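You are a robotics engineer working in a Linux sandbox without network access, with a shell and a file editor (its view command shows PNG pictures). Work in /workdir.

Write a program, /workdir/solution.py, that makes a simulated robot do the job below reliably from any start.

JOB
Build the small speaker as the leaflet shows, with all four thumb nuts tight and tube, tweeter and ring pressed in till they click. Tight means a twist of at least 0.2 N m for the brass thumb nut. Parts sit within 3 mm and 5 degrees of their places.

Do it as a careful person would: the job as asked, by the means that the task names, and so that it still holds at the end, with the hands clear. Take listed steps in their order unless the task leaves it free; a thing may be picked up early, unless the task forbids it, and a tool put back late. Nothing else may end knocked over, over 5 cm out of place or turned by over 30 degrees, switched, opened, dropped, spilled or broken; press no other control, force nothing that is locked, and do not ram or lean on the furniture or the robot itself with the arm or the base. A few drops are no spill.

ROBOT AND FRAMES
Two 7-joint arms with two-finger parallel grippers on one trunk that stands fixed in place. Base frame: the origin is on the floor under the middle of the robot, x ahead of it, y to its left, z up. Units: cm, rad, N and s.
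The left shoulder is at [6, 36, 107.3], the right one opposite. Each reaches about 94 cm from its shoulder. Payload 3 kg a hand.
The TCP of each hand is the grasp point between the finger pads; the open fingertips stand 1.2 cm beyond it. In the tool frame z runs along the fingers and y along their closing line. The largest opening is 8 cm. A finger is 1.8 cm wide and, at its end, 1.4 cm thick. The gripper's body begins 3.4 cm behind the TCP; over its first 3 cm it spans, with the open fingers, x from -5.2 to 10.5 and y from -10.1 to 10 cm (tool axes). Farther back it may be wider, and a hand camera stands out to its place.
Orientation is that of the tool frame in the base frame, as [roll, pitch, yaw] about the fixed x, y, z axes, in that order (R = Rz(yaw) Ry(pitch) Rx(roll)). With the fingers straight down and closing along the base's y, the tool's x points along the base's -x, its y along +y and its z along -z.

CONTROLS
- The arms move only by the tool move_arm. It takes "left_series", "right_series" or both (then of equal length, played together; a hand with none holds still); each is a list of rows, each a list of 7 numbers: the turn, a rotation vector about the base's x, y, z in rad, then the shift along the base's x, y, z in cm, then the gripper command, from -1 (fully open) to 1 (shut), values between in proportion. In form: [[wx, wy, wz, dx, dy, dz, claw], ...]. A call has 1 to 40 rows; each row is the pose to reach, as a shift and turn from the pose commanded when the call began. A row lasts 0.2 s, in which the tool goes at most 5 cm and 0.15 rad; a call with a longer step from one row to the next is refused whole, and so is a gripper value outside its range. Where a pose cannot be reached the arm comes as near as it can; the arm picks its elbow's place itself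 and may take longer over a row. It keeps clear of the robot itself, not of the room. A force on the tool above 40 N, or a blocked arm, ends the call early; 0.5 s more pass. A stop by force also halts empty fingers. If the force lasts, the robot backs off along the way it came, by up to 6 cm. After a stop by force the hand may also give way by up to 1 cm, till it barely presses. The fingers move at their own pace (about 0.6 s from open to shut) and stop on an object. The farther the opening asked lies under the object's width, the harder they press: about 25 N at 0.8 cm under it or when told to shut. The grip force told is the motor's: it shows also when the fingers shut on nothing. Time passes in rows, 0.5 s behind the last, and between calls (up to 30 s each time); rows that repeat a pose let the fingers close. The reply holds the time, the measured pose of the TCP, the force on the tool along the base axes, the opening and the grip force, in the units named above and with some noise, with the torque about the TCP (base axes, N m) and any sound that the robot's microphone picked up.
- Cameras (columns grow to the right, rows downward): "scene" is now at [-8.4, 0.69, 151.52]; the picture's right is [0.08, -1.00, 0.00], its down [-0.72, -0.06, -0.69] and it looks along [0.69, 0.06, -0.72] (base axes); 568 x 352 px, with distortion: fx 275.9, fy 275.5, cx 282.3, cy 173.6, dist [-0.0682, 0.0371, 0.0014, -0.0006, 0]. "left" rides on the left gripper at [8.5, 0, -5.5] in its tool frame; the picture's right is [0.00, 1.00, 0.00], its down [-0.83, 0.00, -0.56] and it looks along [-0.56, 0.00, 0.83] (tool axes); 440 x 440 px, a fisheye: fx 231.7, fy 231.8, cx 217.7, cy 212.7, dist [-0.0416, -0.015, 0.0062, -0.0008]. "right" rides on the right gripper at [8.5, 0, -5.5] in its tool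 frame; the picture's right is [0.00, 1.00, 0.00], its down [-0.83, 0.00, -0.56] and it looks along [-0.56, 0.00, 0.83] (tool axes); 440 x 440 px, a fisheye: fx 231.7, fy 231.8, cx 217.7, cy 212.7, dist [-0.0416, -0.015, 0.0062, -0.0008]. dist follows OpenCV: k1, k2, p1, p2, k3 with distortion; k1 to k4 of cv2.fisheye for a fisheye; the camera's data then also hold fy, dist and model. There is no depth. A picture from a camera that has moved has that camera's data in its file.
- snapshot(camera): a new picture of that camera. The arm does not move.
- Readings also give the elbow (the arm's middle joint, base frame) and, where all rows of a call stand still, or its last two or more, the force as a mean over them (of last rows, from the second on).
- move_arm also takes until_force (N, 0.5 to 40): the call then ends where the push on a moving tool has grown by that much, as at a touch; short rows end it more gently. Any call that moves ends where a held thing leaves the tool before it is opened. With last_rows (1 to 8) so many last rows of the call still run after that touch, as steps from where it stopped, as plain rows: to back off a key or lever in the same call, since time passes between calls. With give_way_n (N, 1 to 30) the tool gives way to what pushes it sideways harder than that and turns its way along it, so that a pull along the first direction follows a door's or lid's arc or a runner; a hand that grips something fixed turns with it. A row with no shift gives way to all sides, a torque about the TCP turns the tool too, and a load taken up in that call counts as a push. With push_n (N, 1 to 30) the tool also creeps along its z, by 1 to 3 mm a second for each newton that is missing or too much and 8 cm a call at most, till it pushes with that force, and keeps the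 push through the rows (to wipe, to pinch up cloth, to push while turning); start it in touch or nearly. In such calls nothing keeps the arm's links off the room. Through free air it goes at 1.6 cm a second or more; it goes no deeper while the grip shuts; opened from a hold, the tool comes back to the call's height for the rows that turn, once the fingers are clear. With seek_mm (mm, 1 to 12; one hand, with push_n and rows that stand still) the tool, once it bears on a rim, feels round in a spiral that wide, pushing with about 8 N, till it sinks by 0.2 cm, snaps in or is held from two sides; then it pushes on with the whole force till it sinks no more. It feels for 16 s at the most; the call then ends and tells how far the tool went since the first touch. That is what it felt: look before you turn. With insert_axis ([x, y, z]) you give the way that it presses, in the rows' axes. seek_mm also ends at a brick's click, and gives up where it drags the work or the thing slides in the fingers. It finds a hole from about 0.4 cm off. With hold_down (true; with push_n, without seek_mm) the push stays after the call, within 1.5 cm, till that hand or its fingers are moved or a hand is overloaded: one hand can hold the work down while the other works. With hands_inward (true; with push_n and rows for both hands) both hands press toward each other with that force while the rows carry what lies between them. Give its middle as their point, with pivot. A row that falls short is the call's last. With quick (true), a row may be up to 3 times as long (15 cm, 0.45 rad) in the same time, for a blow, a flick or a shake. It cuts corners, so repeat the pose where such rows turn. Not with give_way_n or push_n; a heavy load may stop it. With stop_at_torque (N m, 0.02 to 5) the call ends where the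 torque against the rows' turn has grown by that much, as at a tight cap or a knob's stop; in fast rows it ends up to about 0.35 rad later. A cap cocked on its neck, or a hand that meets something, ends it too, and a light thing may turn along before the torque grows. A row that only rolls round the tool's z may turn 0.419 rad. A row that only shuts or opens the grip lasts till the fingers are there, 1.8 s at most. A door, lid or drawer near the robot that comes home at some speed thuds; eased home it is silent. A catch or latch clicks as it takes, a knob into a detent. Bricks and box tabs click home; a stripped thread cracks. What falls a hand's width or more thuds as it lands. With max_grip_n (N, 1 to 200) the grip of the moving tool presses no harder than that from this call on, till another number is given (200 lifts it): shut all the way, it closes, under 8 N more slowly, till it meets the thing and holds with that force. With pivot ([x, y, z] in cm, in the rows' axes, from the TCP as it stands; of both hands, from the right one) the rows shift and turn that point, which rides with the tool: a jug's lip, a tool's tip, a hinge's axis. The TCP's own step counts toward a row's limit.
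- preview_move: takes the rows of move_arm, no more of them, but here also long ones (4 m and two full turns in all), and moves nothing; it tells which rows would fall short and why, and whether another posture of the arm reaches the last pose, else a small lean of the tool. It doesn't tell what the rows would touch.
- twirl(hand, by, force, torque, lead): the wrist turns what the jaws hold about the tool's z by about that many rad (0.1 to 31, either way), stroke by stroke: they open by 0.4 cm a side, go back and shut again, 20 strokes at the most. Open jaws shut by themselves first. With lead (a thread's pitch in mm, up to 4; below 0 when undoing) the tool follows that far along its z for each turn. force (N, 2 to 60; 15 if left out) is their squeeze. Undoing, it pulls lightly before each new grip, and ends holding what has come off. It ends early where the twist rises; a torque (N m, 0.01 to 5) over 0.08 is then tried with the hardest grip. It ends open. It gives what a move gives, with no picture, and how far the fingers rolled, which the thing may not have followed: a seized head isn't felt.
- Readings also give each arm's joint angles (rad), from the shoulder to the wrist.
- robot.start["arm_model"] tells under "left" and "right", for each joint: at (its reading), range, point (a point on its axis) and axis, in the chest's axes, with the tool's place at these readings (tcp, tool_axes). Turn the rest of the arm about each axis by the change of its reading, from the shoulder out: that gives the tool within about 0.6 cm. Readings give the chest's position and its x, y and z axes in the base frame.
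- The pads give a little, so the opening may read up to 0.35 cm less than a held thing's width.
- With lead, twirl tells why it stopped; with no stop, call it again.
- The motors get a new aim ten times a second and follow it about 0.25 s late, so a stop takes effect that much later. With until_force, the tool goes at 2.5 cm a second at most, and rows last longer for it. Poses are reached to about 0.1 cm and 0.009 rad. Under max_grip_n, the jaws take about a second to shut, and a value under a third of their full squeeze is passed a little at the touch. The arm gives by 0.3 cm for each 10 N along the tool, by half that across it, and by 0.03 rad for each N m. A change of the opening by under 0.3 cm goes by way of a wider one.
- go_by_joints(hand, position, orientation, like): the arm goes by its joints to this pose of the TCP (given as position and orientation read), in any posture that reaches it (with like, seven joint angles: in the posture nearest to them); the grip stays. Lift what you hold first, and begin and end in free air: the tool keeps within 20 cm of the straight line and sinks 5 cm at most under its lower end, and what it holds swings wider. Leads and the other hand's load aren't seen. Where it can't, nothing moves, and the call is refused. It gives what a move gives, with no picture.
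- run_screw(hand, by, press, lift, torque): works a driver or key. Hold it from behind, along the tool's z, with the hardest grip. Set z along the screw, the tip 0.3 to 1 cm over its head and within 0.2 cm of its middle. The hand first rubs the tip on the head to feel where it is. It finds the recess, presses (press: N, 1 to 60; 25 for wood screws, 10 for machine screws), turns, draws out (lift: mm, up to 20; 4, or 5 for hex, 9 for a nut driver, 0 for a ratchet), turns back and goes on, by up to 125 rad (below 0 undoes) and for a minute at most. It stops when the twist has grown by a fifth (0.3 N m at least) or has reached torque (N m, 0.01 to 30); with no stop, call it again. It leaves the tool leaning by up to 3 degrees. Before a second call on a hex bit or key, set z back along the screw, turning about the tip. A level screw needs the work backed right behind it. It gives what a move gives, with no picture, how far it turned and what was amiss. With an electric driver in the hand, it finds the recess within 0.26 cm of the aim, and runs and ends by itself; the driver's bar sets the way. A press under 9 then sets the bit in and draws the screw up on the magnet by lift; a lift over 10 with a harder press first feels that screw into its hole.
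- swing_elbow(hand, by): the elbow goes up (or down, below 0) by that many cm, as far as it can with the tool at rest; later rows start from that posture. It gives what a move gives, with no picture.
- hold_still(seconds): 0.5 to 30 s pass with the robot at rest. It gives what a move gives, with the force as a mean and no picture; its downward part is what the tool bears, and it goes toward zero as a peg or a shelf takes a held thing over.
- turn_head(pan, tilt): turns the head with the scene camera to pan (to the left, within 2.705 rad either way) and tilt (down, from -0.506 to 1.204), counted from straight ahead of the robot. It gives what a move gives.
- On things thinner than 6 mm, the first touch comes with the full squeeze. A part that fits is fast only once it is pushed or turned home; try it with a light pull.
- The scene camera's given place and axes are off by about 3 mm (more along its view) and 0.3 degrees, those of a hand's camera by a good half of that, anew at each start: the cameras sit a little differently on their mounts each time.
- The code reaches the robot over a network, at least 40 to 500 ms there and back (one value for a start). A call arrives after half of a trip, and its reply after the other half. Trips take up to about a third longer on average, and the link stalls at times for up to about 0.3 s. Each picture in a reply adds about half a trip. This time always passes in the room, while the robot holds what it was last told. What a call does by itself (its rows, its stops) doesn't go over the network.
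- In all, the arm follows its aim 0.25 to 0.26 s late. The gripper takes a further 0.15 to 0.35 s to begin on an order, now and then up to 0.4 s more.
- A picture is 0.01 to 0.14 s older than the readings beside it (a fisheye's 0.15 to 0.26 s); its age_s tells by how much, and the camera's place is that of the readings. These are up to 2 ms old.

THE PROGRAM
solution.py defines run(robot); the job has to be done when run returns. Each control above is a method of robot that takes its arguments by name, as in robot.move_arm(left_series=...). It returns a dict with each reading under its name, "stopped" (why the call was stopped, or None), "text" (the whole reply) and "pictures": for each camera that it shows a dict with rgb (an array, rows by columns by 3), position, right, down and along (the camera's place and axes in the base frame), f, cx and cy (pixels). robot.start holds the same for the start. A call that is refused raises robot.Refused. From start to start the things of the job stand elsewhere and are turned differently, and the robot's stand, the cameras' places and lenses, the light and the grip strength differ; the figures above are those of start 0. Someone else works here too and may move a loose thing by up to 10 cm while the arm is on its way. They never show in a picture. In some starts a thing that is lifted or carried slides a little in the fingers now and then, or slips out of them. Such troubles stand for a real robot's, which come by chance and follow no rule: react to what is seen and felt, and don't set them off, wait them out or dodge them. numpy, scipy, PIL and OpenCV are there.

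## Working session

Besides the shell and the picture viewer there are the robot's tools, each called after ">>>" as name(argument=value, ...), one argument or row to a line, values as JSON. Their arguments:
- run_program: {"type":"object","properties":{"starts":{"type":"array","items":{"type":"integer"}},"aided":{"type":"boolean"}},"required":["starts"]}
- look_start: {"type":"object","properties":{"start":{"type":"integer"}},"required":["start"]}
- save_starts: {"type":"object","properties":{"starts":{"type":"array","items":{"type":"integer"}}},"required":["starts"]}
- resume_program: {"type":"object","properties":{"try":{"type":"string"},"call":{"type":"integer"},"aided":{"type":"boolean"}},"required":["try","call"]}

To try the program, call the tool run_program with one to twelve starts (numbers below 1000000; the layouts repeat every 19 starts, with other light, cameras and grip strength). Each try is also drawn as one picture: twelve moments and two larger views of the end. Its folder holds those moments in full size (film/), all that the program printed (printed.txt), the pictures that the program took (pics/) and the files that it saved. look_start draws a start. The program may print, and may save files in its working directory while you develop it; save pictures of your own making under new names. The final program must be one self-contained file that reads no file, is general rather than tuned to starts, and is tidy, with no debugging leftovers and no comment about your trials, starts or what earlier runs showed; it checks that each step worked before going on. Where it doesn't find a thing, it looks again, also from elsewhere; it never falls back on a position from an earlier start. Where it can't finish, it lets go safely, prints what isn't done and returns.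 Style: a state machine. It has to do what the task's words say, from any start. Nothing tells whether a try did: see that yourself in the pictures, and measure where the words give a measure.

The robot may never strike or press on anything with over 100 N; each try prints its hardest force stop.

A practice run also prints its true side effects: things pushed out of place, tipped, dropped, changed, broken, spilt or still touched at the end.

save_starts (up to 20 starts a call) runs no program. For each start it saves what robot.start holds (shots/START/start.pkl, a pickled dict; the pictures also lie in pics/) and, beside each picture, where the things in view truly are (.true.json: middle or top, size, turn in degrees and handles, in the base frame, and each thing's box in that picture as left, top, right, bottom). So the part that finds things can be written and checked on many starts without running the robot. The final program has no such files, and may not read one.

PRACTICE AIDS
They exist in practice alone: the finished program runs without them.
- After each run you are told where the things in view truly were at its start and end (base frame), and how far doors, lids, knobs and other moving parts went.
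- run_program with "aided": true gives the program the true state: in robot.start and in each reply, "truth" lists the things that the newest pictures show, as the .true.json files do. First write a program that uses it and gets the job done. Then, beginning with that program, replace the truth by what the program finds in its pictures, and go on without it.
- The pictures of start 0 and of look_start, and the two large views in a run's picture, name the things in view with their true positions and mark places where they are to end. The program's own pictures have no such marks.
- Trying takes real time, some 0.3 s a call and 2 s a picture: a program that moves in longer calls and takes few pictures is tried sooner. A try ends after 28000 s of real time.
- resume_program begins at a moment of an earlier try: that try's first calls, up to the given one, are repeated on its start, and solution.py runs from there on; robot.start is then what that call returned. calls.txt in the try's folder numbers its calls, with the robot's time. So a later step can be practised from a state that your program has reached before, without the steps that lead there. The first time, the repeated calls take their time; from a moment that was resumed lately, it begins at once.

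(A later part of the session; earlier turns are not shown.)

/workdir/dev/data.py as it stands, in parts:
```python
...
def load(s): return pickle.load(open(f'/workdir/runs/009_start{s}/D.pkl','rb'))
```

```bash
cd /workdir; cat dev/src/80_job.py
```

```text
# ---------------------------------------------------------------- the job, as a state machine

TIGHT = 0.3  # N m asked of a nut
THREAD_PITCH = 0.1
PATIENCE = 10  # troubles borne on one step
CLICKING = (TUBE, TWEETER, RING)


class Job:
    """Each state is a method that does one thing, checks it, and returns the next state or raises Trouble."""

    def __init__(self, robot):
        self.robot = robot
        self.readings = {**robot.start, "clicks": 0}
        self.arms = [Arm(robot, self.readings, side) for side in ("right", "left")]
        self.bench = Bench()
        self.planner = Planner(self.bench, self.arms)
        self.step = self.part = self.grasp = self.goal = self.shift = None
        self.begin_step()

    def begin_step(self):
        self.troubles = self.shifts = self.searches = self.pickups = self.tries = 0
        self.failed_grasps = []
        self.readings["clicks"] = 0

    def run(self):
        state = self.find_bench
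        while state:
            try:
                state = state()
            except (Trouble, self.robot.Refused) as trouble:
                print(f"{self.step.title if self.step else 'start'}: {trouble}")
                self.troubles += 1
                state = self.recover if self.troubles <= PATIENCE else self.finish if state != self.finish else None
        undone = [step.title for step in self.bench.steps if not step.done]
        print("Not done: " + ", ".join(undone) if undone else "The speaker is built.")

    # ---- moving and looking

    @property
    def place(self):
        return self.bench.cabinet @ self.step.place

    def use(self, arm):
        if arm is not self.arm:
            self.park()
            self.arm = arm

    def park(self):
        self.travel(self.arm.rest)

    def travel(self, goal, rest=0):
        """Go over everything to the goal, and by feel where it lies close to something."""
        arm = self.arm
        waypoints = route(arm, goal, self.bench.terrain())
        high = waypoints[-1].p[2] > goal.p[2] + 0.1
        if arm.move(*waypoints, rest=0 if high else rest) or high and arm.feel(goal):
            raise Trouble("the hand met something on its way")
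        if norm(arm.pose.p - goal.p) > 1.0 or arm.pose.angle_to(goal) > 0.1:
            raise Trouble("the arm fell short of its goal")

    def look_from(self, pose):
        self.arm.opening = 8.0
        self.travel(pose, rest=2)
        return self.arm.look()

    def look_at(self, target, offset, turns):
        """Pictures of the target, one for each of these turns of the hand."""
        terrain, arm = self.bench.terrain(), self.arm
        return [self.look_from(vantage(arm, target, arm.bearing(target) - arm.sign * (t + np.array([0, 0.3, -0.3])),
                                       terrain, offset)) for t in turns]

    def nearest_arm(self, point):
        return min(self.arms, key=lambda arm: norm(point - arm.shoulder) - 4 * (arm is self.arm))

    def sight_cabinet(self, views):
        """Bring the cabinet's pose up to date; False if the pictures don't show it where it was."""
        bench, arm = self.bench, self.arm
        others = bench.bodies()[1:] + ([(arm.load.kind.solid, views[-1].tool @ arm.held)] if arm.load else [])
        pose = fit(bench.housing, bench.cabinet, views, others, ON_GROUND, reaches=(9, 5, 2.5, 2))
        if edge_support(bench.housing, pose, views, others) < 0.3:
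            return False
        bench.cabinet = pose
        return True

    def sight_load(self, view):
        """Bring up to date how the load sits in the fingers."""
        solid, before = self.arm.load.kind.solid, view.tool @ self.arm.held
        spin = 0.05 if solid is BOARD else 0.01
        firm = stiffness((0.2, 0.03, 0.01), (0.002, 0.002, spin), view.tool.R)
        slack = stiffness((0.5, 0.03, 0.5), (0.005, 0.25, 3 * spin), view.tool.R)
        best = Sighting(solid, fit(solid, before, [view], belief=firm), [view])
        slips = [(0, 0)] if best.good else itertools.product((0, 0.4), (0, 0.2, -0.2, 0.45, -0.45))
        starts = [view.tool @ PINCH @ Pose(UP * z, turn(EY * a)) @ PINCH.inverse() @ self.arm.held for z, a in slips]
        slid = max((Sighting(solid, fit(solid, start, [view], belief=slack, reaches=(9, 5, 3, 2)), [view])
                    for start in starts), key=lambda sighting: sighting.edges + sighting.colour)
        if slid.edges + slid.colour > best.edges + best.colour + 0.15:
            best = slid
        self.arm.held = view.tool.inverse() @ best.pose

    def let_go(self, play):
        """Open the fingers by this much; the load is then a loose part again."""
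        arm = self.arm
        if arm.load:
            arm.load.pose = arm.pose @ arm.held
            arm.load = None
        arm.grip(arm.gap + play)

    # ---- states: getting to know the bench

    def find_bench(self):
        for arm in self.arms[::-1]:
            arm.move(arm.pose.at_height(max(arm.pose.p[2], 100)), arm.rest)
        for gaze in (None, (0, 0.8), (0.3, 0.9), (-0.3, 0.9), (0, 0.55), (0, 1.1)):
            if gaze:
                self.arm.call("turn_head", pan=gaze[0], tilt=gaze[1])
            if self.bench.find_from_afar(View(self.robot.snapshot(camera="scene")["pictures"]["scene"], Camera())):
                return self.survey
        raise Trouble("the cabinet and the baffle are not in sight")

    def calibrate_camera(self):
        """Learn how this arm's camera sits from pictures of the baffle and the cabinet, and find both more exactly."""
        arm, bench = self.arm, self.bench
        baffle = bench.loose("baffle")[0]
        views = []
        for yaw, lean, eye in ((0, 0.3, (-17, 3, 17)), (0, -0.45, (0, 0, 21)), (-1.3, -0.2, (-2, 6, 21)),
                               (-2.6, -0.2, (6, 3, 22)), (-0.5, 0, (6, 0, 24))):
            pose = Pose(R=turn(UP * yaw * arm.sign) @ turn(-EY * lean) @ DOWN)
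            pose = pose.shifted(baffle.pose.p + np.multiply(eye, (1, arm.sign, 1)) - pose(CAMERA_MOUNT.p))
            views.append(self.look_from(arm.within_reach(pose)))
        seen = best_pose(BAFFLE, [baffle.pose.R, baffle.pose.R @ turn(UP * math.pi)], baffle.pose.p, views[1:4],
                         radius=2, heights=(-1.6, -0.8, 0, 0.8), belief=LEVEL)
        drift = seen.pose.p - baffle.pose.p
        cabinet = fit(CABINET, bench.cabinet.shifted(drift), views, belief=ON_GROUND, reaches=(8, 4))
        cabinet, pose = calibrate(arm.camera, views, [(CABINET, cabinet), (BAFFLE, seen.pose)])
        if min(edge_support(BAFFLE, pose, [view]) for view in views[:4]) < 0.4:
            arm.camera.seat = Pose()
            raise Trouble("the pictures of the baffle disagree")
        balance(arm.camera, views, pose)
        bench.mat = bench.mat.shifted(cabinet.p - bench.cabinet.p)
        bench.cabinet, baffle.pose = cabinet, pose

    def survey_views(self, variant):
        """Pictures of this arm's side of the table, each variant from other places."""
        arm = self.arm
        spots = [(-4.5, 20), (4.5, 33), (-4.5, 44), (-13.5, 33)] + [(-13, 6), (9, 10)] * (variant > 0)
        yaw = -arm.sign * (0, 0.9, -0.5, 1.8)[variant % 4]
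        return [self.look_from(arm.within_reach(tool_pose(self.bench.mat([x, y * arm.sign, 26 - 2 * (variant % 3)]), yaw)))
                for x, y in spots]

    def survey(self):
        bench = self.bench
        views, levels = [], []
        for arm in self.arms:
            self.use(arm)
            self.calibrate_camera()
            levels.append(bench.cabinet.p[2])
            views += self.survey_views(0)
        bench.cabinet = bench.cabinet.at_height(np.mean(levels))
        bench.mat = fit(MAT, bench.mat.at_height(np.mean(levels)), views, bench.bodies(), ON_GROUND)
        bench.find_parts(views, bench.mat.p, TABLE, KINDS.values())
        return self.choose

    def find_cabinet(self):
        """The cabinet is not where it was: look for it from the head."""
        bench = self.bench
        self.travel(self.arm.rest.at_height(bench.mat.p[2] + 22))
        view = View(self.robot.snapshot(camera="scene")["pictures"]["scene"], Camera())
        seen = sweep(bench.housing, bench.cabinet, [view])
        if seen.edges > 0.3:
            bench.cabinet = seen.pose.at_height(bench.cabinet.p[2])
        raise Trouble("the cabinet had to be looked for")

    def search(self):
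        """Look for a missing part: where it was last, then all over the table."""
        bench, part = self.bench, self.part
        if part.last_seen is not None:
            spot, part.last_seen = part.last_seen, None
            spot = np.append(spot[:2], bench.terrain().height(spot, 1.5))
            self.use(self.nearest_arm(spot))
            views = self.look_at(spot, (5, 0, 16), (-0.5, 0.7))
            self.sight_cabinet(views)
            fallen_in = Sighting(part.kind.solid, self.place, views, bench.bodies())
            if part.kind is self.step.kind and fallen_in.good:
                part.pose = self.place
            elif part.kind.solid is BAFFLE:
                seen = sweep(BAFFLE, Pose(spot + UP * 0.4, bench.cabinet.R), views, bench.bodies())
                part.pose = seen.pose if seen.fair else None
            for on_top in (False, True):
                bench.find_parts(views, spot, 15, [part.kind], on_top)
            return self.choose
        self.searches += 1
        for arm in sorted(self.arms, key=lambda arm: arm is not self.arm):
            self.use(arm)
            views = self.survey_views(self.searches)
            for on_top in (False, True):
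                bench.find_parts(views, bench.mat.p, TABLE + 6 * (self.searches > 1), [part.kind], on_top)
            if part.pose:
                return self.choose
        self.troubles += 2
        raise Trouble(f"a {part.kind.name} is nowhere to be seen")

    # ---- states: taking a part

    def choose(self):
        self.step = next((step for step in self.bench.steps if not step.done), None)
        if not self.step:
            return self.finish
        self.part = self.bench.part_for(self.step)
        if not self.part.pose:
            return self.search
        self.shift, blockers = self.shifts < 3 and self.planner.cabinet_shift() or (None, [])
        if blockers:
            self.part = blockers[0]
        return self.locate if self.shift is None or blockers else self.slide_cabinet

    def slide_cabinet(self):
        """Draw the cabinet over the mat to where the arms reach into it."""
        bench = self.bench
        self.shifts += 1
        arm, grip = self.planner.handle(self.shift)
        self.use(arm)
        arm.opening = 3.3
        self.travel((bench.cabinet @ grip).shifted(UP * 4), rest=2)
        if not self.sight_cabinet([arm.look()]):
            return self.find_cabinet
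        goal = bench.cabinet @ grip
        arm.move(goal.shifted(UP * 2), pace=1)
        arm.feel(goal)
        if norm(arm.pose.p - goal.p) > 0.3:
            raise Trouble("the fingers missed their hold on the cabinet")
        arm.grip(0)
        if arm.gap > 0.7:
            arm.move(arm.pose.shifted(self.shift), pace=0.6)
            bench.cabinet = bench.cabinet.shifted(flat(arm.pose.p - goal.p))
        arm.grip(arm.gap + 0.7)
        arm.move(arm.pose.shifted(UP * 2), arm.pose.shifted(UP * 6), pace=1.5, rest=1)
        return self.choose if self.sight_cabinet([arm.look()]) else self.find_cabinet

    def sight_part(self, views):
        """Bring the part's pose up to date; False if the last picture doesn't show it there."""
        part, solid = self.part, self.part.kind.solid
        others = self.bench.bodies(part)
        seen = Sighting(solid, fit(solid, part.pose, views, others, reaches=(9, 5, 3, 2)), views, others)
        if not seen.good or seen.pose.tilt > 0.3 and len(views) < 3:
            foot = np.append(part.pose(solid.middle)[:2], part.pose(solid.creases[0])[:, 2].min())
            seen = max(seen, identify(part.kind, foot, views, others), key=lambda sighting: sighting.score)
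        last = Sighting(solid, seen.pose, views[-1:], others)
        if not seen.fair or last.shown > 0.4 and (last.colour < 0.55 or last.edges < 0.2):
            part.last_seen, part.pose = part.pose.p, None
            return False
        part.pose = self.bench.settle(part, seen, views)
        return True

    def plan_grasp(self, favourite):
        self.grasp = self.planner.grasp(self.part, self.step if self.shift is None else None, favourite, self.failed_grasps)
        return self.grasp

    def locate(self):
        """Look at the part from close by, last from where the hand goes in."""
        part = self.part
        grasp = self.plan_grasp(None)
        top = part.pose(part.kind.solid.middle) + UP * part.kind.solid.middle[2]
        self.use(grasp.arm if grasp else self.nearest_arm(top))
        arm = self.arm
        if grasp:
            yaws = arm.lean_and_yaw(grasp.pose)[1] + np.array([0.9, -0.9, 1.4, -1.4, 0.55, -0.55]) * arm.sign
            views = [self.look_from(vantage(arm, top, yaws, self.bench.terrain(), (2, 0, 7)))]
            views.append(self.look_from(grasp.approach))
        else:
            views = self.look_at(top, (3, 0, 8), (-0.5, 0.6))
        for _ in range(3):
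            if not self.sight_part(views):
                raise Trouble(f"the {part.kind.name} is not where it was")
            if self.shift is None and self.step.misfit(self.bench.cabinet, part.pose) < 1:
                return self.press if part.kind.solid in CLICKING else self.tighten if part.kind.solid is NUT else self.check
            grasp = self.plan_grasp(grasp)
            if not grasp:
                raise Trouble(f"the {part.kind.name} cannot be gripped as it lies")
            if norm(grasp.arm.pose.p - grasp.approach.p) < 1.5 and grasp.arm.pose.angle_to(grasp.pose) < 0.3:
                break
            self.use(grasp.arm)
            views.append(self.look_from(grasp.approach))
        return self.pick

    def pick(self):
        arm, part, grasp = self.arm, self.part, self.grasp
        self.pickups += 1
        if self.pickups > PATIENCE:
            raise Trouble(f"the {part.kind.name} has been taken up too often")
        self.failed_grasps.append(grasp)
        arm.opening = grasp.opening
        arm.move(grasp.approach.toward(grasp.pose, 0.4), pace=1.2)
        if arm.feel(grasp.pose):
            arm.move(arm.pose.shifted(UP * 0.06))
        miss = arm.pose.local(grasp.pose.p)
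        if norm(miss) > 0.4 or arm.pose.angle_to(grasp.pose) > 0.05:
            raise Trouble(f"the fingers did not get around the {part.kind.name}")
        arm.grip(0)
        if not -0.45 < arm.gap - part.kind.width < 0.25:
            raise Trouble(f"the fingers did not shut on the {part.kind.name} as planned")
        self.failed_grasps.pop()
        arm.load, arm.held, part.pose = part, grasp.held.shifted(miss * [1, 0, 1]), None
        self.tries = 0
        arm.move(arm.pose.shifted(UP * 2), pace=0.8)
        return self.carry if grasp.direct else self.set_down

    def set_down(self):
        """Stand the load on a free spot, to be taken anew."""
        arm, part = self.arm, self.arm.load
        self.sight_load(arm.look())
        takers = self.shift is None and self.planner.fitters(self.step) or [arm]
        ahead = [] if self.shift is None else [(CABINET, self.bench.cabinet.shifted(self.shift))]
        goal = (self.planner.set_down_pose(arm, takers, ahead) or self.planner.set_down_pose(arm, self.arms, ahead)
                or self.grasp.pose)
        self.travel(goal.shifted(UP * 1.6))
        arm.feel(goal.shifted(-UP * 0.4), pace=0.3, force=3)
        self.let_go(1.5)
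        if part.pose.tilt < 0.5:
            part.pose = part.pose.levelled().at_height(self.bench.mat.p[2])
        arm.move(arm.pose.shifted(UP - 2 * arm.pose.axis), pace=0.8)
        return self.choose

    # ---- states: fitting a part

    def carry(self):
        """Hold the part just above its place and line it up there by sight."""
        arm, kind = self.arm, self.step.kind
        above = UP * (kind.entry + 0.9)
        for _ in range(3):
            self.travel(seat(arm, kind, self.place, arm.held).shifted(above), rest=2)
            view = arm.look()
            self.sight_load(view)
            if not self.sight_cabinet([view]):
                return self.find_cabinet
            self.goal = seat(arm, kind, self.place, arm.held).shifted(arm.pose.p - view.tool.p)
            lean = norm(arm.lean_and_yaw(self.goal)[0])
            if kind.solid in (BOARD, NUT) and (lean > 0.05 or abs(arm.held.p[0]) > 0.4) or lean > 0.25:
                return self.set_down
            if norm(flat(self.goal.p - arm.pose.p)) < 0.7 and arm.pose.angle_to(self.goal) < 0.06:
                arm.move(self.goal.shifted(above - UP * 0.4), pace=0.5)
                return {PAD: self.lay_in, NUT: self.start_nut}.get(kind.solid, self.insert)
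        raise Trouble("the part could not be lined up")

    def lower(self, goal, slack):
        """Lower the load by feel till it is within the slack of the goal, or clicks; True if it got there."""
        arm = self.arm
        sought = False
        for _ in range(6):
            before = arm.pose.p[2]
            arm.feel(goal.shifted(-UP * slack), pace=0.5 if before > goal.p[2] + 4.5 else 0.3)
            if arm.pose.p[2] < goal.p[2] + slack or self.readings["clicks"] > 0:
                return True
            if before - arm.pose.p[2] < 0.1:
                if sought:
                    return False
                arm.move(arm.pose, rest=1, push_n=5, seek_mm=3)
                goal, sought = Pose(arm.pose.p, goal.R).at_height(goal.p[2]), True
        return False

    def lay_in(self):
        """The end wall leaves the fingers no room near the floor, so a pad is let go as low as they get."""
        goal = self.goal.shifted(UP * 3.1)
        self.arm.feel(goal)
        if self.arm.pose.p[2] > goal.p[2] + 0.6:
            raise Trouble("the pad caught on something")
        self.let_go(0.4)
        return self.check

    def insert(self):
        solid = self.step.kind.solid
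        if not (self.lower(self.goal.shifted(UP * 0.6), 0.15) if solid is RING else self.lower(self.goal, 0.4)):
            raise Trouble("the part does not go down into its place")
        self.let_go(0.8)
        return self.press if solid in CLICKING else self.check

    def touch_home(self, step, force):
        """Press a clicking part with the fingertips; a tweeter under its ring is held by the flange instead."""
        arm, kind = self.arm, step.kind
        covered = kind.solid is TWEETER and self.step.kind.solid is RING
        top, arm.opening = {TUBE: (4.47, 2.2), TWEETER: (2.45, 3.0), RING: (1.28, 3.2)}[kind.solid]
        if covered:
            top, arm.opening = 1.85, 5.6
        goal = tool_pose(self.bench.cabinet(step.place.p + UP * (top + 1.2)), self.bench.cabinet.yaw)
        self.travel(goal.shifted(UP * 3.6))
        if covered:
            arm.feel(goal)
            arm.grip(0, max_grip_n=10)
            if self.readings["clicks"] < 1:
                arm.feel(goal.shifted(-UP * 0.4), pace=0.1, force=force)
            arm.grip(5.6, max_grip_n=200)
        else:
            arm.feel(goal.shifted(UP * 0.8))
            arm.feel(goal.shifted(-UP * (0.3 + 0.05 * force)), pace=0.15, force=force)
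        arm.move(arm.pose.shifted(UP * 3.5), pace=1)

    def press(self):
        """Press the part in till it clicks; if a catch pops open meanwhile, press the parts before it again too."""
        steps = [step for step in self.bench.steps[::-1] if step.kind.solid in CLICKING and (step.done or step is self.step)]
        self.arm.move(self.arm.pose.shifted(UP * 2.5), pace=1)
        for force, step in itertools.product((4, 7, 12), steps):
            if self.readings["clicks"] > 0:
                break
            self.touch_home(step, force)
        if self.readings["clicks"] < 1:
            raise Trouble("no click was heard")
        return self.check

    def start_nut(self):
        """Set the nut on its stud, turn it into the thread under a light push, and try it with a pull."""
        arm = self.arm
        if not self.lower(self.goal.shifted(UP * (STUD_TOP - 0.35 - self.step.place.p[2])), 0.25):
            raise Trouble("the nut does not find its stud")
        axis = Pose(arm.pose(arm.held.p))
        arm.move(*[axis @ standing([0, 0, 0], -a) @ axis.inverse() @ arm.pose for a in np.linspace(0, 2 * ROLL, 20)[1:]], push_n=4)
        self.goal = Pose(arm.pose(arm.held.p * [1, 1, 0]), arm.pose.R)
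        if not arm.feel(arm.pose.shifted(UP * 0.9), pace=0.1, force=8) or arm.pose.p[2] > self.goal.p[2] + 0.25:
            raise Trouble("the nut did not catch its thread")
        self.let_go(0.9)
        arm.move(self.goal)
        return self.spin_nut

    def spin_nut(self):
        """Run the nut down in long strokes, with a grip so light that it slips before the thread is strained."""
        arm = self.arm
        sink = -UP * THREAD_PITCH * ROLL / math.pi
        for _ in range(7):
            arm.opening = self.step.kind.width + 0.9
            arm.play([arm.row(), arm.row(shift=sink), *arm.roll_rows(-2 * ROLL, sink)])
            arm.opening = 0
            if arm.play([arm.row(), *arm.roll_rows(2 * ROLL)], max_grip_n=8, stop_at_torque=0.12)["stopped"]:
                break
        arm.grip(self.step.kind.width + 0.9, max_grip_n=200)
        self.part.pose = self.place
        return self.tighten

    def tighten(self):
        arm = self.arm
        goal = seat(arm, self.step.kind, self.place, self.step.kind.grip.inverse())
        arm.opening = self.step.kind.width + 0.9
        if norm(arm.pose.p - goal.p) > 1.2:
            self.travel(goal)
        else:
            arm.play(arm.roll_rows(-max(0.1, arm.middle_yaw(goal.p) + 1 - arm.lean_and_yaw(arm.pose)[1])))
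        for _ in range(4):
            stopped = str(arm.call("twirl", hand=arm.side, by=16, force=15, torque=TIGHT, lead=10 * THREAD_PITCH)["stopped"])
            arm.opening = arm.gap
            if "torque asked" in stopped:
                return self.check
            if "nothing" in stopped:
                break
        raise Trouble("the nut did not come tight")

    def check(self):
        """See that the part sits in its place."""
        bench, part, arm = self.bench, self.part, self.arm
        solid = part.kind.solid
        top = self.place(UP * solid.high[2])
        yaw = arm.lean_and_yaw(arm.pose)[1]
        arm.move(arm.pose.at_height(max(arm.pose.p[2] + 1, top[2] + 2.5, bench.cabinet.p[2] + RIM + 1.5)), pace=1.5)
        views = [self.look_from(vantage(arm, top, (yaw, 0), bench.terrain(), (3, 0, 8)))]
        self.sight_cabinet(views)
        others = bench.bodies(part)
        seen = Sighting(solid, fit(solid, self.place, views, others, ON_GROUND), views, others)
        if not seen.good or self.step.misfit(bench.cabinet, seen.pose) > 1:
            views += self.look_at(top, (5, 0, 9), (0.9,))
            self.sight_cabinet(views)
            part.pose = self.place
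            if not self.sight_part(views) or self.step.misfit(bench.cabinet, part.pose) > 1:
                raise Trouble("the part does not sit in its place")
        self.step.done = True
        bench.parts.remove(part)
        self.begin_step()
        return self.choose

    # ---- states: trouble and the end

    def recover(self):
        """Get clear; then try again with the load, or begin the step anew."""
        arm = self.arm
        if not self.step:
            return self.find_bench
        if not arm.load and arm.opening < 1:
            arm.grip(arm.gap + 0.8, max_grip_n=200)
        arm.move(arm.pose.shifted(UP * 3), pace=1)
        self.tries += 1
        if arm.load:
            return self.carry if self.grasp.direct and self.tries < 3 else self.set_down
        return self.choose

    def finish(self):
        if self.arm.load:
            self.set_down()
        if self.bench.mat:
            self.let_go(0.5)
            self.park()


def run(robot):
    Job(robot).run()
```

```bash
cd /workdir; cat dev/lib.py dev/ed.py dev/mont.py dev/mk.sh dev/tab.py dev/t_survey.py dev/data.py; cat dev/xlib.py | head -80; ls runs | tail -20; ls shots | head -30
```

```text
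import glob as _g, pickle, time
exec(compile(''.join(open(f).read() for f in sorted(_g.glob('/workdir/dev/src/*.py'))),'SRC','exec'))
np.set_printoptions(precision=3,suppress=True,linewidth=200)
from scipy.spatial.transform import Rotation
from mont import mont
def draw(view,bodies,others=(),size=300,pad=10,text='',crop=None):
    T=[Trace(view,s,p,others).measure(2) for s,p in bodies]
    px=view.project(bodies[0][1](bodies[0][0].creases[0])); px=np.clip(px,0,view.rgb.shape[1::-1]); c=(px.min(0)+px.max(0))/2; h=(px.max(0)-px.min(0)).max()/2+pad
    if crop: c=np.array(crop[:2]);h=crop[2]
    k=size/2/h*(-1 if view.fisheye else 1); M=np.array([[k,0,size/2-k*c[0]],[0,k,size/2-k*c[1]]])
    im=cv2.warpAffine((255*(view.rgb[:,:,::-1]/255)**0.75).astype(np.uint8),M,(size,size),flags=cv2.INTER_CUBIC)
    for t in T:
        for q,s in zip(t.pixels@M[:,:2].T+M[:,2],t.support()):
            u,v=int(round(q[0])),int(round(q[1]))
            if 0<=u<size and 0<=v<size: im[v:v+2,u:u+1]=(0,255,0) if s>0.4 else (255,0,255)
    cv2.putText(im,text,(2,11),0,0.4,(0,255,255))
    return im
import glob
def sub(a,b,n=1):
    hit=[f for f in glob.glob('/workdir/dev/src/*.py') if a in open(f).read()]
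    assert len(hit)>=1,('NOT FOUND',a[:70])
    tot=sum(open(f).read().count(a) for f in hit); assert n==0 or tot==n,('COUNT',tot,a[:70])
    for f in hit: s=open(f).read().replace(a,b); open(f,'w').write(s)
def span(a,z,b):
    hit=[f for f in glob.glob('/workdir/dev/src/*.py') if a in open(f).read()]
    assert len(hit)==1,('FILES',hit,a[:70]); s=open(hit[0]).read(); assert s.count(a)==1,('MANY',a[:70])
    i=s.index(a); j=s.index(z,i+len(a)) if z else len(s); open(hit[0],'w').write(s[:i]+b+s[j:])
import sys, cv2, numpy as np
def mont(files,out,cols=2,scale=1.0,crop=None,rot=False,label=True):
    ims=[]
    for f in files:
        im=cv2.imread(f) if isinstance(f,str) else f
        if crop: im=im[crop[1]:crop[3],crop[0]:crop[2]]
        if rot: im=im[::-1,::-1]
        im=cv2.resize(im,None,fx=scale,fy=scale,interpolation=cv2.INTER_CUBIC if scale>=1 else cv2.INTER_AREA)
        if label and isinstance(f,str): cv2.putText(im,'/'.join(f.split('/')[-3:]).replace('/pics',''),(3,12),0,0.4,(0,255,255),1)
        ims.append(im)
    h=max(i.shape[0] for i in ims); w=max(i.shape[1] for i in ims)
    rows=(len(ims)+cols-1)//cols
    M=np.zeros((rows*h,cols*w,3),np.uint8)
    for k,i in enumerate(ims): M[k//cols*h:k//cols*h+i.shape[0],k%cols*w:k%cols*w+i.shape[1]]=i
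    cv2.imwrite(out,M)
if __name__=='__main__':
    import argparse
    a=argparse.ArgumentParser(); a.add_argument('files',nargs='+'); a.add_argument('-o',default='/tmp/m.png'); a.add_argument('-c',type=int,default=2); a.add_argument('-s',type=float,default=1); a.add_argument('-k',default=None); a.add_argument('-r',action='store_true')
    g=a.parse_args(); mont(g.files,g.o,min(g.c,len(g.files)),g.s,[int(x) for x in g.k.split(',')] if g.k else None,g.r)
#!/bin/bash
# experiment build: mk.sh script.py
cd /workdir/dev; cat src/[1-6]*.py xlib.py $1 > ../solution.py
import json,pickle
ab={'open speaker cabinet':'CAB','crossover board':'xo','speaker baffle':'BAF','damping pad':'pad','fibre gasket':'gas','small woofer':'woo','brass thumb nut':'nut','dome tweeter':'twe','waveguide ring':'ring','bass tube':'tube'}
for s in list(range(20))+[38]:
    T={}
    for c in ('scene','left','right'):
        for t in json.load(open(f'shots/{s}/pics/000_{c}.true.json'))['things']:
            T[(t['name'],tuple(t['centre']))]=t
    o=[]
    for k in ab:
        o.append(ab[k])
        for (n,c),t in T.items():
            if n==k: o.append(f"{c[0]:.0f},{c[1]:.0f}"+(f",z{t['foot_top_z'][0]}" if ab[k] in('CAB',) else '')+(f"@{t['yaw']:.0f}" if ab[k] in('CAB','BAF','gas','woo','xo') else '')+(f"T{t['tilt']}" if t['tilt']>1 else ''))
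    print(s,len(T),' '.join(o))
from parts import *
import sys,resource
half=int(sys.argv[1]); L=[]
for s in ST[half::2]:
    D=load(s); b=Bench(); b.find_from_afar(View(D[0],Camera())); V=[]
    for i,h in enumerate(('left','right')):
        c=Camera(); c.seat=Pose(*C[s,h][:2]); balance(c,[View(p,c,8.0) for p in D if p['tag']=='calib'][5*i:5*i+5],Pose(*C[s,h][2][1]))
        V+=[View(p,c,8.0) for p in D if p['tag']=='survey'][4*i:4*i+4]
    cab=Pose(*C[s,'left'][2][0]); b.mat=b.mat.shifted(cab.p-b.cabinet.p); b.cabinet=cab; b.loose('baffle')[0].pose=Pose(*C[s,'left'][2][1])
    b.mat=fit(MAT,b.mat,V,b.bodies(),ON_GROUND)
    t0=time.process_time(); b.find_parts(V,b.mat.p,(24,49),KINDS.values())
    T={(t['name'],tuple(t['centre'])):t for p in D if p['tag'] in('survey',) for t in p['truth']}.values()
    msg=[]
    for p in b.parts:
        if not p.pose: msg.append('MISS '+p.kind.name); continue
        n='crossover' if p.kind.name=='board' else p.kind.name; m=p.pose(p.kind.solid.middle)
        t=min((t for t in T if n in t['name'].split()),key=lambda t:norm(m-t['centre'])); e=norm(m-t['centre']); dt=math.degrees(p.pose.tilt)-t['tilt']
        if e>0.6 or abs(dt)>20: msg.append('%s %.1f %d(%d)'%(n,e,dt,t['tilt']))
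    print(s,(b.mat.p-cab.p).round(2),round(time.process_time()-t0,1),msg)
print(resource.getrusage(0).ru_maxrss/1e3)
import pickle,glob,numpy as np
ST=[0,20,41,61,81,101,121,146,166,182,202,217]
def load(s): return pickle.load(open(f'/workdir/runs/009_start{s}/D.pkl','rb'))
import pickle
np.set_printoptions(precision=2,suppress=True,linewidth=200)
class X:
    def __init__(s,robot):
        s.robot=robot; s.rd={k:v for k,v in robot.start.items() if k!='pictures'}
        if 'left_position' not in s.rd: s.rd.update(robot.hold_still(seconds=0.5))
        s.L=Arm(robot,s.rd,'left'); s.R=Arm(robot,s.rd,'right')
        for a in (s.L,s.R): a.opening=a.gap if s.rd[a.side+'_gripper_force']<3 else 0
    def truth(s,cam='scene'):
        s.T=s.robot.snapshot(camera=cam)['truth']; return s.T
    def get(s,name,near=None):
        c=[t for t in s.T if name in t['name']]
        if near is not None: c.sort(key=lambda t:norm(np.array(t['centre'][:2])-near[:2]))
        t=c[0]; return standing([*t['centre'][:2],t['foot_top_z'][0]],math.radians(t['yaw']+90))
    def show(s,*names):
        for t in s.T:
            if any(n in t['name'] for n in names): print('  T',t['name'],t['centre'],t['yaw'],t['tilt'],t['foot_top_z'])
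    def park(s,a): a.opening=8; a.move(a.pose.at_height(max(a.pose.p[2],96)),tool_pose([42,40*a.sign,108]))
    def say(s,tag,a,full=False):
        t=s.rd['text']; extra=[l for l in t.split('\n') if not l.startswith(('left_','right_','left joints','right joints','t:','chest','head','truth'))]
        print(tag,a.pose.p,'F',a.force,'gap',a.gap,'g',s.rd[a.side+'_gripper_force'],'|'.join(extra)[:400])
    def pick(s,a,name,near,gz,width,yaw=None,extra=2.0,high=92,**k):
        P=s.get(name,np.array(near)); y0=yaw; a.opening=min(8,width+extra)
        for i in range(4):
            yaw=wrap(P.yaw+0.3*a.sign,math.pi)-0.3*a.sign if y0 is None else y0
            G=tool_pose(P.p+UP*gz,yaw)
            a.move(*([a.pose.at_height(max(a.pose.p[2],high)),G.at_height(high)] if i==0 else []),G.shifted(UP*3)); s.truth(a.side); Q=s.get(name,P.p)
            if norm(Q.p-P.p)<0.2: break
            print('MOVED',name,P.p,Q.p,'hand',a.pose.p); P=Q; a.move(a.pose.shifted(UP*5),a.pose.shifted(UP*5+flat(Q.p-a.pose.p)))
        a.move(G,pace=1); a.move(G); a.grip(0,**k); s.say('grip '+name,a)
        rel=a.pose.inverse()@P; a.move(G.shifted(UP*2),pace=1); a.move(G.at_height(high),pace=3); return rel
    def over(s,a,name,T,gz,up,high=92,yaw=None):
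        G=tool_pose(T.p+UP*gz,T.yaw if yaw is None else yaw); a.move(G.at_height(high),G.shifted(UP*(up+1)),pace=3)
        for i in range(2):
            a.move(G.shifted(UP*up),pace=1); s.truth(a.side); Q=s.get(name,T.p); e=flat(T.p-Q.p); print('  err',e,Q.p[2]-T.p[2],wrap(Q.yaw-T.yaw,math.pi)); G=G.shifted(e*0.7)
        return G
    def calib(s,a,C):
        V=[]
        for yaw,lean,off in [(0,-0.3,(-4,0,22)),(0,0.1,(-14,0,20)),(-1.3,-0.2,(-2,9,21)),(-2.5,-0.2,(4,7,22))]:
            P=Pose([0,0,0],turn(UP*yaw*a.sign)@turn(-EY*lean)@DOWN); P=P.shifted(C.p+UP*8+np.array(off)*[1,a.sign,1]+[0,4*a.sign,0]-P(CAMERA_MOUNT.p))
            while a.stretch(P)>70.5: P=P.shifted(unit(flat(a.shoulder-P.p))*0.5)
            a.move(P,rest=3); V.append(a.look())
        B=[(BAFFLE,C@Pose([0,0,8.0])),(CABINET,C)]+[(WOOFER,C@Pose([0,y,5.8])) for y in (8.5,-8.5)]
        Q=calibrate(a.camera,V,B); print('seat',repr(a.camera.seat.p.round(3).tolist()),repr(turn_of(a.camera.seat.R).round(5).tolist())); print([(q.p.round(3).tolist(),round(q.yaw,4)) for q in Q]); return Q
009_start202
009_start217
009_start41
009_start61
009_start81
010_start0
011_start9
012_start9
013_start9
014_start9
015_start9
016_start9
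017_start9
018_start9
019_start11
019_start7
019_start9
020_start11
020_start14
020_start9
0
1
10
11
12
13
14
15
16
17
18
19
2
3
38
4
5
6
7
8
9
```

View /workdir/start0/pics/000_scene.png

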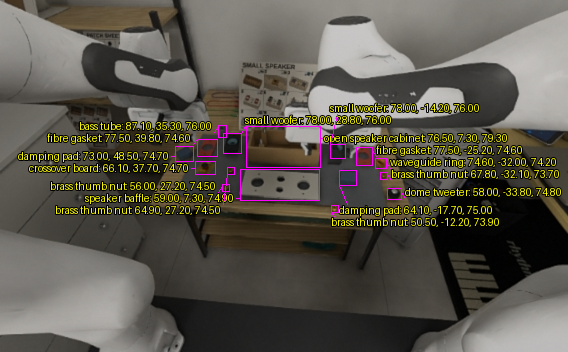

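```bash
cd /workdir; python dev/tab.py; python - <<'E'
import pickle,json
s=pickle.load(open('shots/3/start.pkl','rb'))
print({k:(v if k not in('pictures','arm_model','text') else '...') for k,v in s.items()})
print({k:v for k,v in s['pictures']['left'].items() if k!='rgb'})
print({k:v for k,v in s['pictures']['scene'].items() if k!='rgb'})
for t in json.load(open('shots/3/pics/000_scene.true.json'))['things']: print({k:v for k,v in t.items() if k!='box'})
E
cat dev/parts.py; ls runs/020_start9; head -5 runs/020_start9/calls.txt
```

```text
0 16 CAB 76,7,z73.8@-90 xo 66,38@79 BAF 59,7@-90 pad 73,48T7 64,-18 gas 78,40@-90 78,-25@-90 woo 78,29@-87 78,-14@-93 nut 65,27 56,27 68,-32 50,-12T18 twe 58,-34 ring 75,-32T14 tube 87,35
1 16 CAB 82,-8,z73.8@-90 xo 60,33@-29T7 BAF 64,-8@-90 pad 72,24 72,-29 gas 82,25@-90 82,-40@-90 woo 86,15@-106 86,-30@75 nut 55,-1 74,32T90 74,-50 58,-44 twe 61,-51 ring 73,-39 tube 86,34
2 16 CAB 82,7,z73.8@-90 xo 59,47@121T9 BAF 64,7@-90 pad 71,32 73,-12 gas 82,40@-90 82,-25@-90 woo 83,29@-87 83,-14@-93 nut 60,40 70,25 55,-31 61,-35 twe 70,-35 ring 71,-25 tube 69,49
3 16 CAB 82,2,z73.8@-90 xo 87,44@-6 BAF 64,2@-90 pad 72,31 68,-19 gas 82,35@-90 82,-30@-90 woo 74,23@93 84,-22@82 nut 57,21 59,44 56,-22T42 57,-31 twe 69,-36 ring 83,-38 tube 58,37
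4 16 CAB 76,2,z73.8@-90 xo 65,43@159T7 BAF 59,2@-90 pad 64,30 65,-19 gas 78,35@-90 78,-30@-90 woo 76,25@95 78,-19@-93 nut 50,24 52,44 50,-17T90 56,-40 twe 63,-27 ring 63,-36T17 tube 52,35
5 16 CAB 81,-4,z73.8@-89 xo 64,40@-160 BAF 63,-5@-89 pad 69,14 72,-40 gas 81,28@-89 82,-37@-89 woo 82,17@-86 80,-26@-175 nut 76,34T36 56,23 55,-37T49 74,-34 twe 58,-23 ring 66,-27 tube 82,39T82
6 16 CAB 82,-3,z73.8@-90 xo 61,31@-74 BAF 64,-3@-90 pad 66,18 60,-36 gas 82,30@-90 82,-35@-90 woo 83,19@-87 83,-24@-93 nut 56,22T46 60,41 73,-23 60,-44 twe 87,-44 ring 69,-38 tube 82,39
7 16 CAB 72,-3,z73.8@-90 xo 61,39@-130T6 BAF 54,-3@-90 pad 50,17 51,-24 gas 72,30@-90 72,-35@-90 woo 71,21@108 69,-24@-56 nut 54,28 68,38 45,-29 56,-38 twe 72,-44 ring 52,-45 tube 74,39
8 16 CAB 78,-2,z73.8@-90 xo 66,36@-93T12 BAF 60,-2@-90 pad 74,39T7 56,-22 gas 78,30@-90 79,-35@-90 woo 79,19@-87 66,-25@96 nut 65,22 54,27 49,-46 83,-44 twe 68,-44 ring 65,-33 tube 54,34
9 16 CAB 72,-8,z73.8@-90 xo 58,23@95 BAF 54,-8@-90 pad 48,12 62,-28 gas 72,25@-90 72,-40@-90 woo 82,23@179 77,-31@-109 nut 64,35 53,35 59,-39 48,-31 twe 63,-50 ring 48,-42 tube 61,13
10 16 CAB 76,-3,z73.8@-90 xo 66,30@-4 BAF 59,-3@-90 pad 69,38T7 64,-29 gas 78,30@-90 78,-35@-90 woo 78,19@-87 78,-24@-93 nut 56,40 56,26 51,-33T37 66,-46 twe 66,-40 ring 56,-45 tube 67,22
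11 16 CAB 72,-8,z73.8@-90 xo 56,30@145T11 BAF 54,-8@-90 pad 59,17 60,-29 gas 72,25@-90 72,-40@-90 woo 75,16@-118 70,-30@-5 nut 66,35 52,21 45,-25T16 49,-37 twe 46,-49 ring 58,-44 tube 47,28
12 16 CAB 82,2,z73.8@-90 xo 69,38@-70 BAF 64,2@-90 pad 69,23 76,-16 gas 82,35@-90 82,-30@-90 woo 83,24@-87 86,-21@-2 nut 60,36 57,44 62,-22 56,-26T39 twe 63,-39 ring 70,-41 tube 78,45
13 16 CAB 76,2,z73.8@-90 xo 60,32@-75 BAF 59,2@-90 pad 63,23 54,-39T7 gas 78,35@-90 78,-30@-90 woo 81,24@99 78,-19@-93 nut 72,28 62,41T36 84,-39 89,-27T90 twe 66,-38T61 ring 66,-24 tube 54,44
14 16 CAB 72,2,z73.8@-90 xo 72,45@-55 BAF 54,2@-90 pad 62,26 58,-41 gas 72,35@-90 72,-30@-90 woo 73,24@-87 75,-19@-65 nut 46,26T40 61,40 57,-16 52,-38 twe 74,-38 ring 63,-29 tube 54,45T82
15 16 CAB 82,7,z73.8@-90 xo 60,46@15T11 BAF 64,7@-90 pad 73,49 70,-14 gas 82,40@-90 82,-25@-90 woo 83,29@-87 83,-14@-93 nut 73,39 66,31 56,-18T38 67,-21 twe 66,-36 ring 70,-27 tube 71,30
16 16 CAB 76,6,z73.8@-91 xo 66,42@156 BAF 59,6@-91 pad 65,27 64,-16 gas 78,38@-91 77,-27@-91 woo 78,27@-88 78,-16@-94 nut 87,24 55,34 59,-30 54,-26 twe 65,-25 ring 52,-33T16 tube 59,42
17 16 CAB 76,-13,z73.8@-90 xo 82,29@144T6 BAF 59,-13@-90 pad 62,30 67,-38 gas 78,20@-90 78,-45@-90 woo 78,9@-87 81,-38@92 nut 57,18 53,10 61,-55 71,-54 twe 55,-32 ring 58,-44 tube 74,30
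18 16 CAB 76,-3,z73.8@-90 xo 67,28@-141 BAF 59,-3@-90 pad 63,18 64,-43T8 gas 78,30@-90 78,-35@-90 woo 76,18@97 83,-26@-113 nut 53,19 56,23 53,-24 53,-45 twe 60,-31 ring 60,-23 tube 55,34
19 16 CAB 76,7,z73.8@-90 xo 66,38@79 BAF 59,7@-90 pad 73,48T7 64,-18 gas 78,40@-90 78,-25@-90 woo 78,29@-87 78,-14@-93 nut 65,27 56,27 68,-32 50,-12T18 twe 58,-34 ring 75,-32T14 tube 87,35
38 16 CAB 76,7,z73.8@-90 xo 66,38@79 BAF 59,7@-90 pad 73,48T7 64,-18 gas 78,40@-90 78,-25@-90 woo 78,29@-87 78,-14@-93 nut 65,27 56,27 68,-32 50,-12T18 twe 58,-34 ring 75,-32T14 tube 87,35
{'stopped': None, 'text': '...', 't': 0.0, 'left_position': [47.27, 28.34, 107.67], 'left_orientation': [-3.141, 0.0, 3.139], 'left_force': [0.1, 0.1, 0.5], 'left_ft_torque': [0.01, -0.05, -0.03], 'left_finger_gap': 7.98, 'left_gripper_force': 0.0, 'left_joint angles': [0.073, -0.394, 0.101, 2.466, 0.045, 1.068, 0.147], 'left_elbow': [1.42, 35.32, 139.52], 'right_position': [64.0, -19.68, 108.77], 'right_orientation': [3.141, 0.0, 3.141], 'right_force': [0.0, 0.4, -0.3], 'right_ft_torque': [0.02, -0.04, 0.03], 'right_finger_gap': 8.0, 'right_gripper_force': 0.1, 'right_joint angles': [0.202, 0.154, 0.077, 1.829, -0.012, 1.159, 0.284], 'right_elbow': [18.36, -32.81, 137.28], 'chest position': [0.0, 0.01, 107.3], 'chest axes': [[1.0, -0.0004, 0.0], [0.0004, 1.0, 0.0], [0.0, 0.0, 1.0]], 'head pan, tilt': [0.03, 0.754], 'pictures': '...', 'arm_model': '...'}
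{'position': array([ 38.74,  28.39, 113.15]), 'right': array([1.0e-04, 1.0e+00, 1.1e-03]), 'down': array([ 8.273e-01, -7.000e-04,  5.618e-01]), 'along': array([ 0.5618,  0.0009, -0.8273]), 'f': 231.7, 'cx': 217.7, 'cy': 212.7, 'fy': 231.8, 'dist': array([-0.0416, -0.015 ,  0.0062, -0.0008]), 'model': 'fisheye', 'age_s': 0.206}
{'position': array([ -8.14,   0.25, 151.96]), 'right': array([ 0.0289, -0.9996,  0.    ]), 'down': array([-0.6848, -0.0198, -0.7285]), 'along': array([ 0.7282,  0.021 , -0.6851]), 'f': 243.9, 'cx': 282.3, 'cy': 173.6, 'fy': 243.6, 'dist': array([-0.0682,  0.0371,  0.0014, -0.0006,  0.    ]), 'model': 'radial', 'age_s': 0.091}
{'name': 'open speaker cabinet', 'centre': [81.5, 2.3, 79.3], 'size': [28.0, 12.5, 11.0], 'yaw': -90.0, 'tilt': 0, 'foot_top_z': [73.8, 84.8]}
{'name': 'crossover board', 'centre': [86.8, 43.6, 73.9], 'size': [6.0, 5.8, 1.8], 'yaw': -6.0, 'tilt': 0, 'foot_top_z': [73.0, 74.8]}
{'name': 'speaker baffle', 'centre': [64.0, 2.3, 74.9], 'size': [28.0, 12.5, 0.9], 'yaw': -90.0, 'tilt': 0, 'foot_top_z': [74.5, 75.4]}
{'name': 'damping pad', 'centre': [72.1, 31.1, 75.0], 'size': [4.8, 5.8, 2.5], 'yaw': 141.0, 'tilt': 0, 'foot_top_z': [73.8, 76.3]}
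{'name': 'fibre gasket', 'centre': [82.5, 34.8, 74.6], 'size': [5.8, 10.4, 0.3], 'yaw': -90.0, 'tilt': 0, 'foot_top_z': [74.5, 74.8]}
{'name': 'small woofer', 'centre': [73.7, 22.8, 76.0], 'size': [5.8, 10.4, 4.5], 'yaw': 93.0, 'tilt': 0, 'foot_top_z': [73.8, 78.3]}
{'name': 'damping pad', 'centre': [67.8, -19.3, 75.0], 'size': [4.8, 5.8, 2.5], 'yaw': 109.0, 'tilt': 0, 'foot_top_z': [73.8, 76.3]}
{'name': 'fibre gasket', 'centre': [82.5, -30.2, 74.6], 'size': [5.8, 10.4, 0.3], 'yaw': -90.0, 'tilt': 0, 'foot_top_z': [74.5, 74.8]}
{'name': 'small woofer', 'centre': [84.1, -22.1, 76.0], 'size': [5.8, 10.4, 4.5], 'yaw': 82.0, 'tilt': 0, 'foot_top_z': [73.8, 78.3]}
{'name': 'brass thumb nut', 'centre': [56.8, 21.3, 74.5], 'size': [2.5, 2.5, 1.4], 'yaw': -1.0, 'tilt': 0, 'foot_top_z': [73.8, 75.2]}
{'name': 'brass thumb nut', 'centre': [58.9, 43.8, 73.7], 'size': [2.5, 2.5, 1.4], 'yaw': 109.0, 'tilt': 0, 'foot_top_z': [73.0, 74.4]}
{'name': 'brass thumb nut', 'centre': [55.7, -22.3, 74.1], 'size': [2.5, 2.5, 1.4], 'yaw': -15.0, 'tilt': 42, 'foot_top_z': [72.6, 75.7]}
{'name': 'brass thumb nut', 'centre': [56.7, -31.1, 74.5], 'size': [2.5, 2.5, 1.4], 'yaw': -76.0, 'tilt': 0, 'foot_top_z': [73.8, 75.2]}
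{'name': 'dome tweeter', 'centre': [68.8, -35.6, 75.6], 'size': [4.6, 4.6, 3.7], 'yaw': -3.0, 'tilt': 0, 'foot_top_z': [73.8, 77.5]}
{'name': 'waveguide ring', 'centre': [83.1, -38.0, 73.6], 'size': [4.5, 4.5, 1.3], 'yaw': -19.0, 'tilt': 0, 'foot_top_z': [73.0, 74.3]}
{'name': 'bass tube', 'centre': [58.4, 37.0, 76.0], 'size': [3.6, 3.6, 4.5], 'yaw': -127.0, 'tilt': 0, 'foot_top_z': [73.8, 78.3]}
from lib import *; from data import *
C=pickle.load(open('cal.pkl','rb'))
K={'crossover':BOARD,'pad':PAD,'gasket':GASKET,'woofer':WOOFER,'nut':NUT,'tweeter':TWEETER,'ring':RING,'tube':TUBE}
def cases(ST=ST):
    for s in ST:
        D=load(s); cams={}
        for h in ('left','right'):
            cams[h]=Camera(); cams[h].seat=Pose(*C[s,h][:2])
        cy=C[s,'left'][2][0][0][1]
        if 'balance' in globals():
            for i,h in enumerate(cams): balance(cams[h],[View(p,cams[h],8.0) for p in D if p['tag']=='calib'][5*i:5*i+5],Pose(*C[s,h][2][1]))
        P=[p for p in D if p['tag'][0]=='part']
        for a,b in zip(P[::2],P[1::2]):
            _,n,c=a['tag']; h='left' if c[1]>cy else 'right'
            t=[t for t in b['truth'] if t['name']==n and norm(np.array(t['centre'])-c)<0.3]
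            if not t: continue
            k=[k for k in K if k in n.split()][0]
            yield s,h,k,t[0],[View(a,cams[h],8.0),View(b,cams[h],8.0)],[(S,Pose(*q)) for S,q in zip((CABINET,BAFFLE),C[s,h][2])]
if __name__=='__main__':
    src=open('cal.py').read(); exec(src[src.index('def dims'):src.index("if __name__")])
    RR={k:[] for k in K}; E={k:[] for k in K}; L=[]; FP={}
    for s,h,k,t,V,O in cases():
        if t['tilt']>1: continue
        S=K[k]; p0=standing([*t['centre'][:2],t['foot_top_z'][0]],math.radians(t['yaw']+90))
        q=fit(S,p0,V,O,stiffness((1,1,0.003),(0.001,0.001,0.3)),reaches=(4,2.5,2)); E[k].append([*(q.p-p0.p),edge_support(S,q,V,O)]); FP[s,k,tuple(t['centre'])]=(q.p,q.R)
        if s==41 and len(L)<16 and k not in [l[0] for l in L]: L+=[(k,draw(V[1],[(S,q)],O,400))]
        for v in V:
            t=Trace(v,S,q,O).measure(4); w,su=t.match(np.zeros(len(t.points)),1.3); j=np.abs(t.offset-w[:,None]).argmin(1)
            RR[k].append(np.c_[0*w,q.local(t.points),t.rate@q.R,w,su,t.light[np.arange(len(j)),j]])
    for k in K: print(k,np.mean(E[k],0),np.std(E[k],0)); dims(K[k],np.vstack(RR[k]))
    mont([l[1] for l in L],'/tmp/m.png',4); pickle.dump(FP,open('fp.pkl','wb'))
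calls.txt
film
film.png
log.txt
pics
printed.txt
solution.py
1 3.2 s move_arm
2 5.7 s move_arm
3 6.0 s snapshot
4 9.9 s move_arm
5 10.2 s snapshot
```

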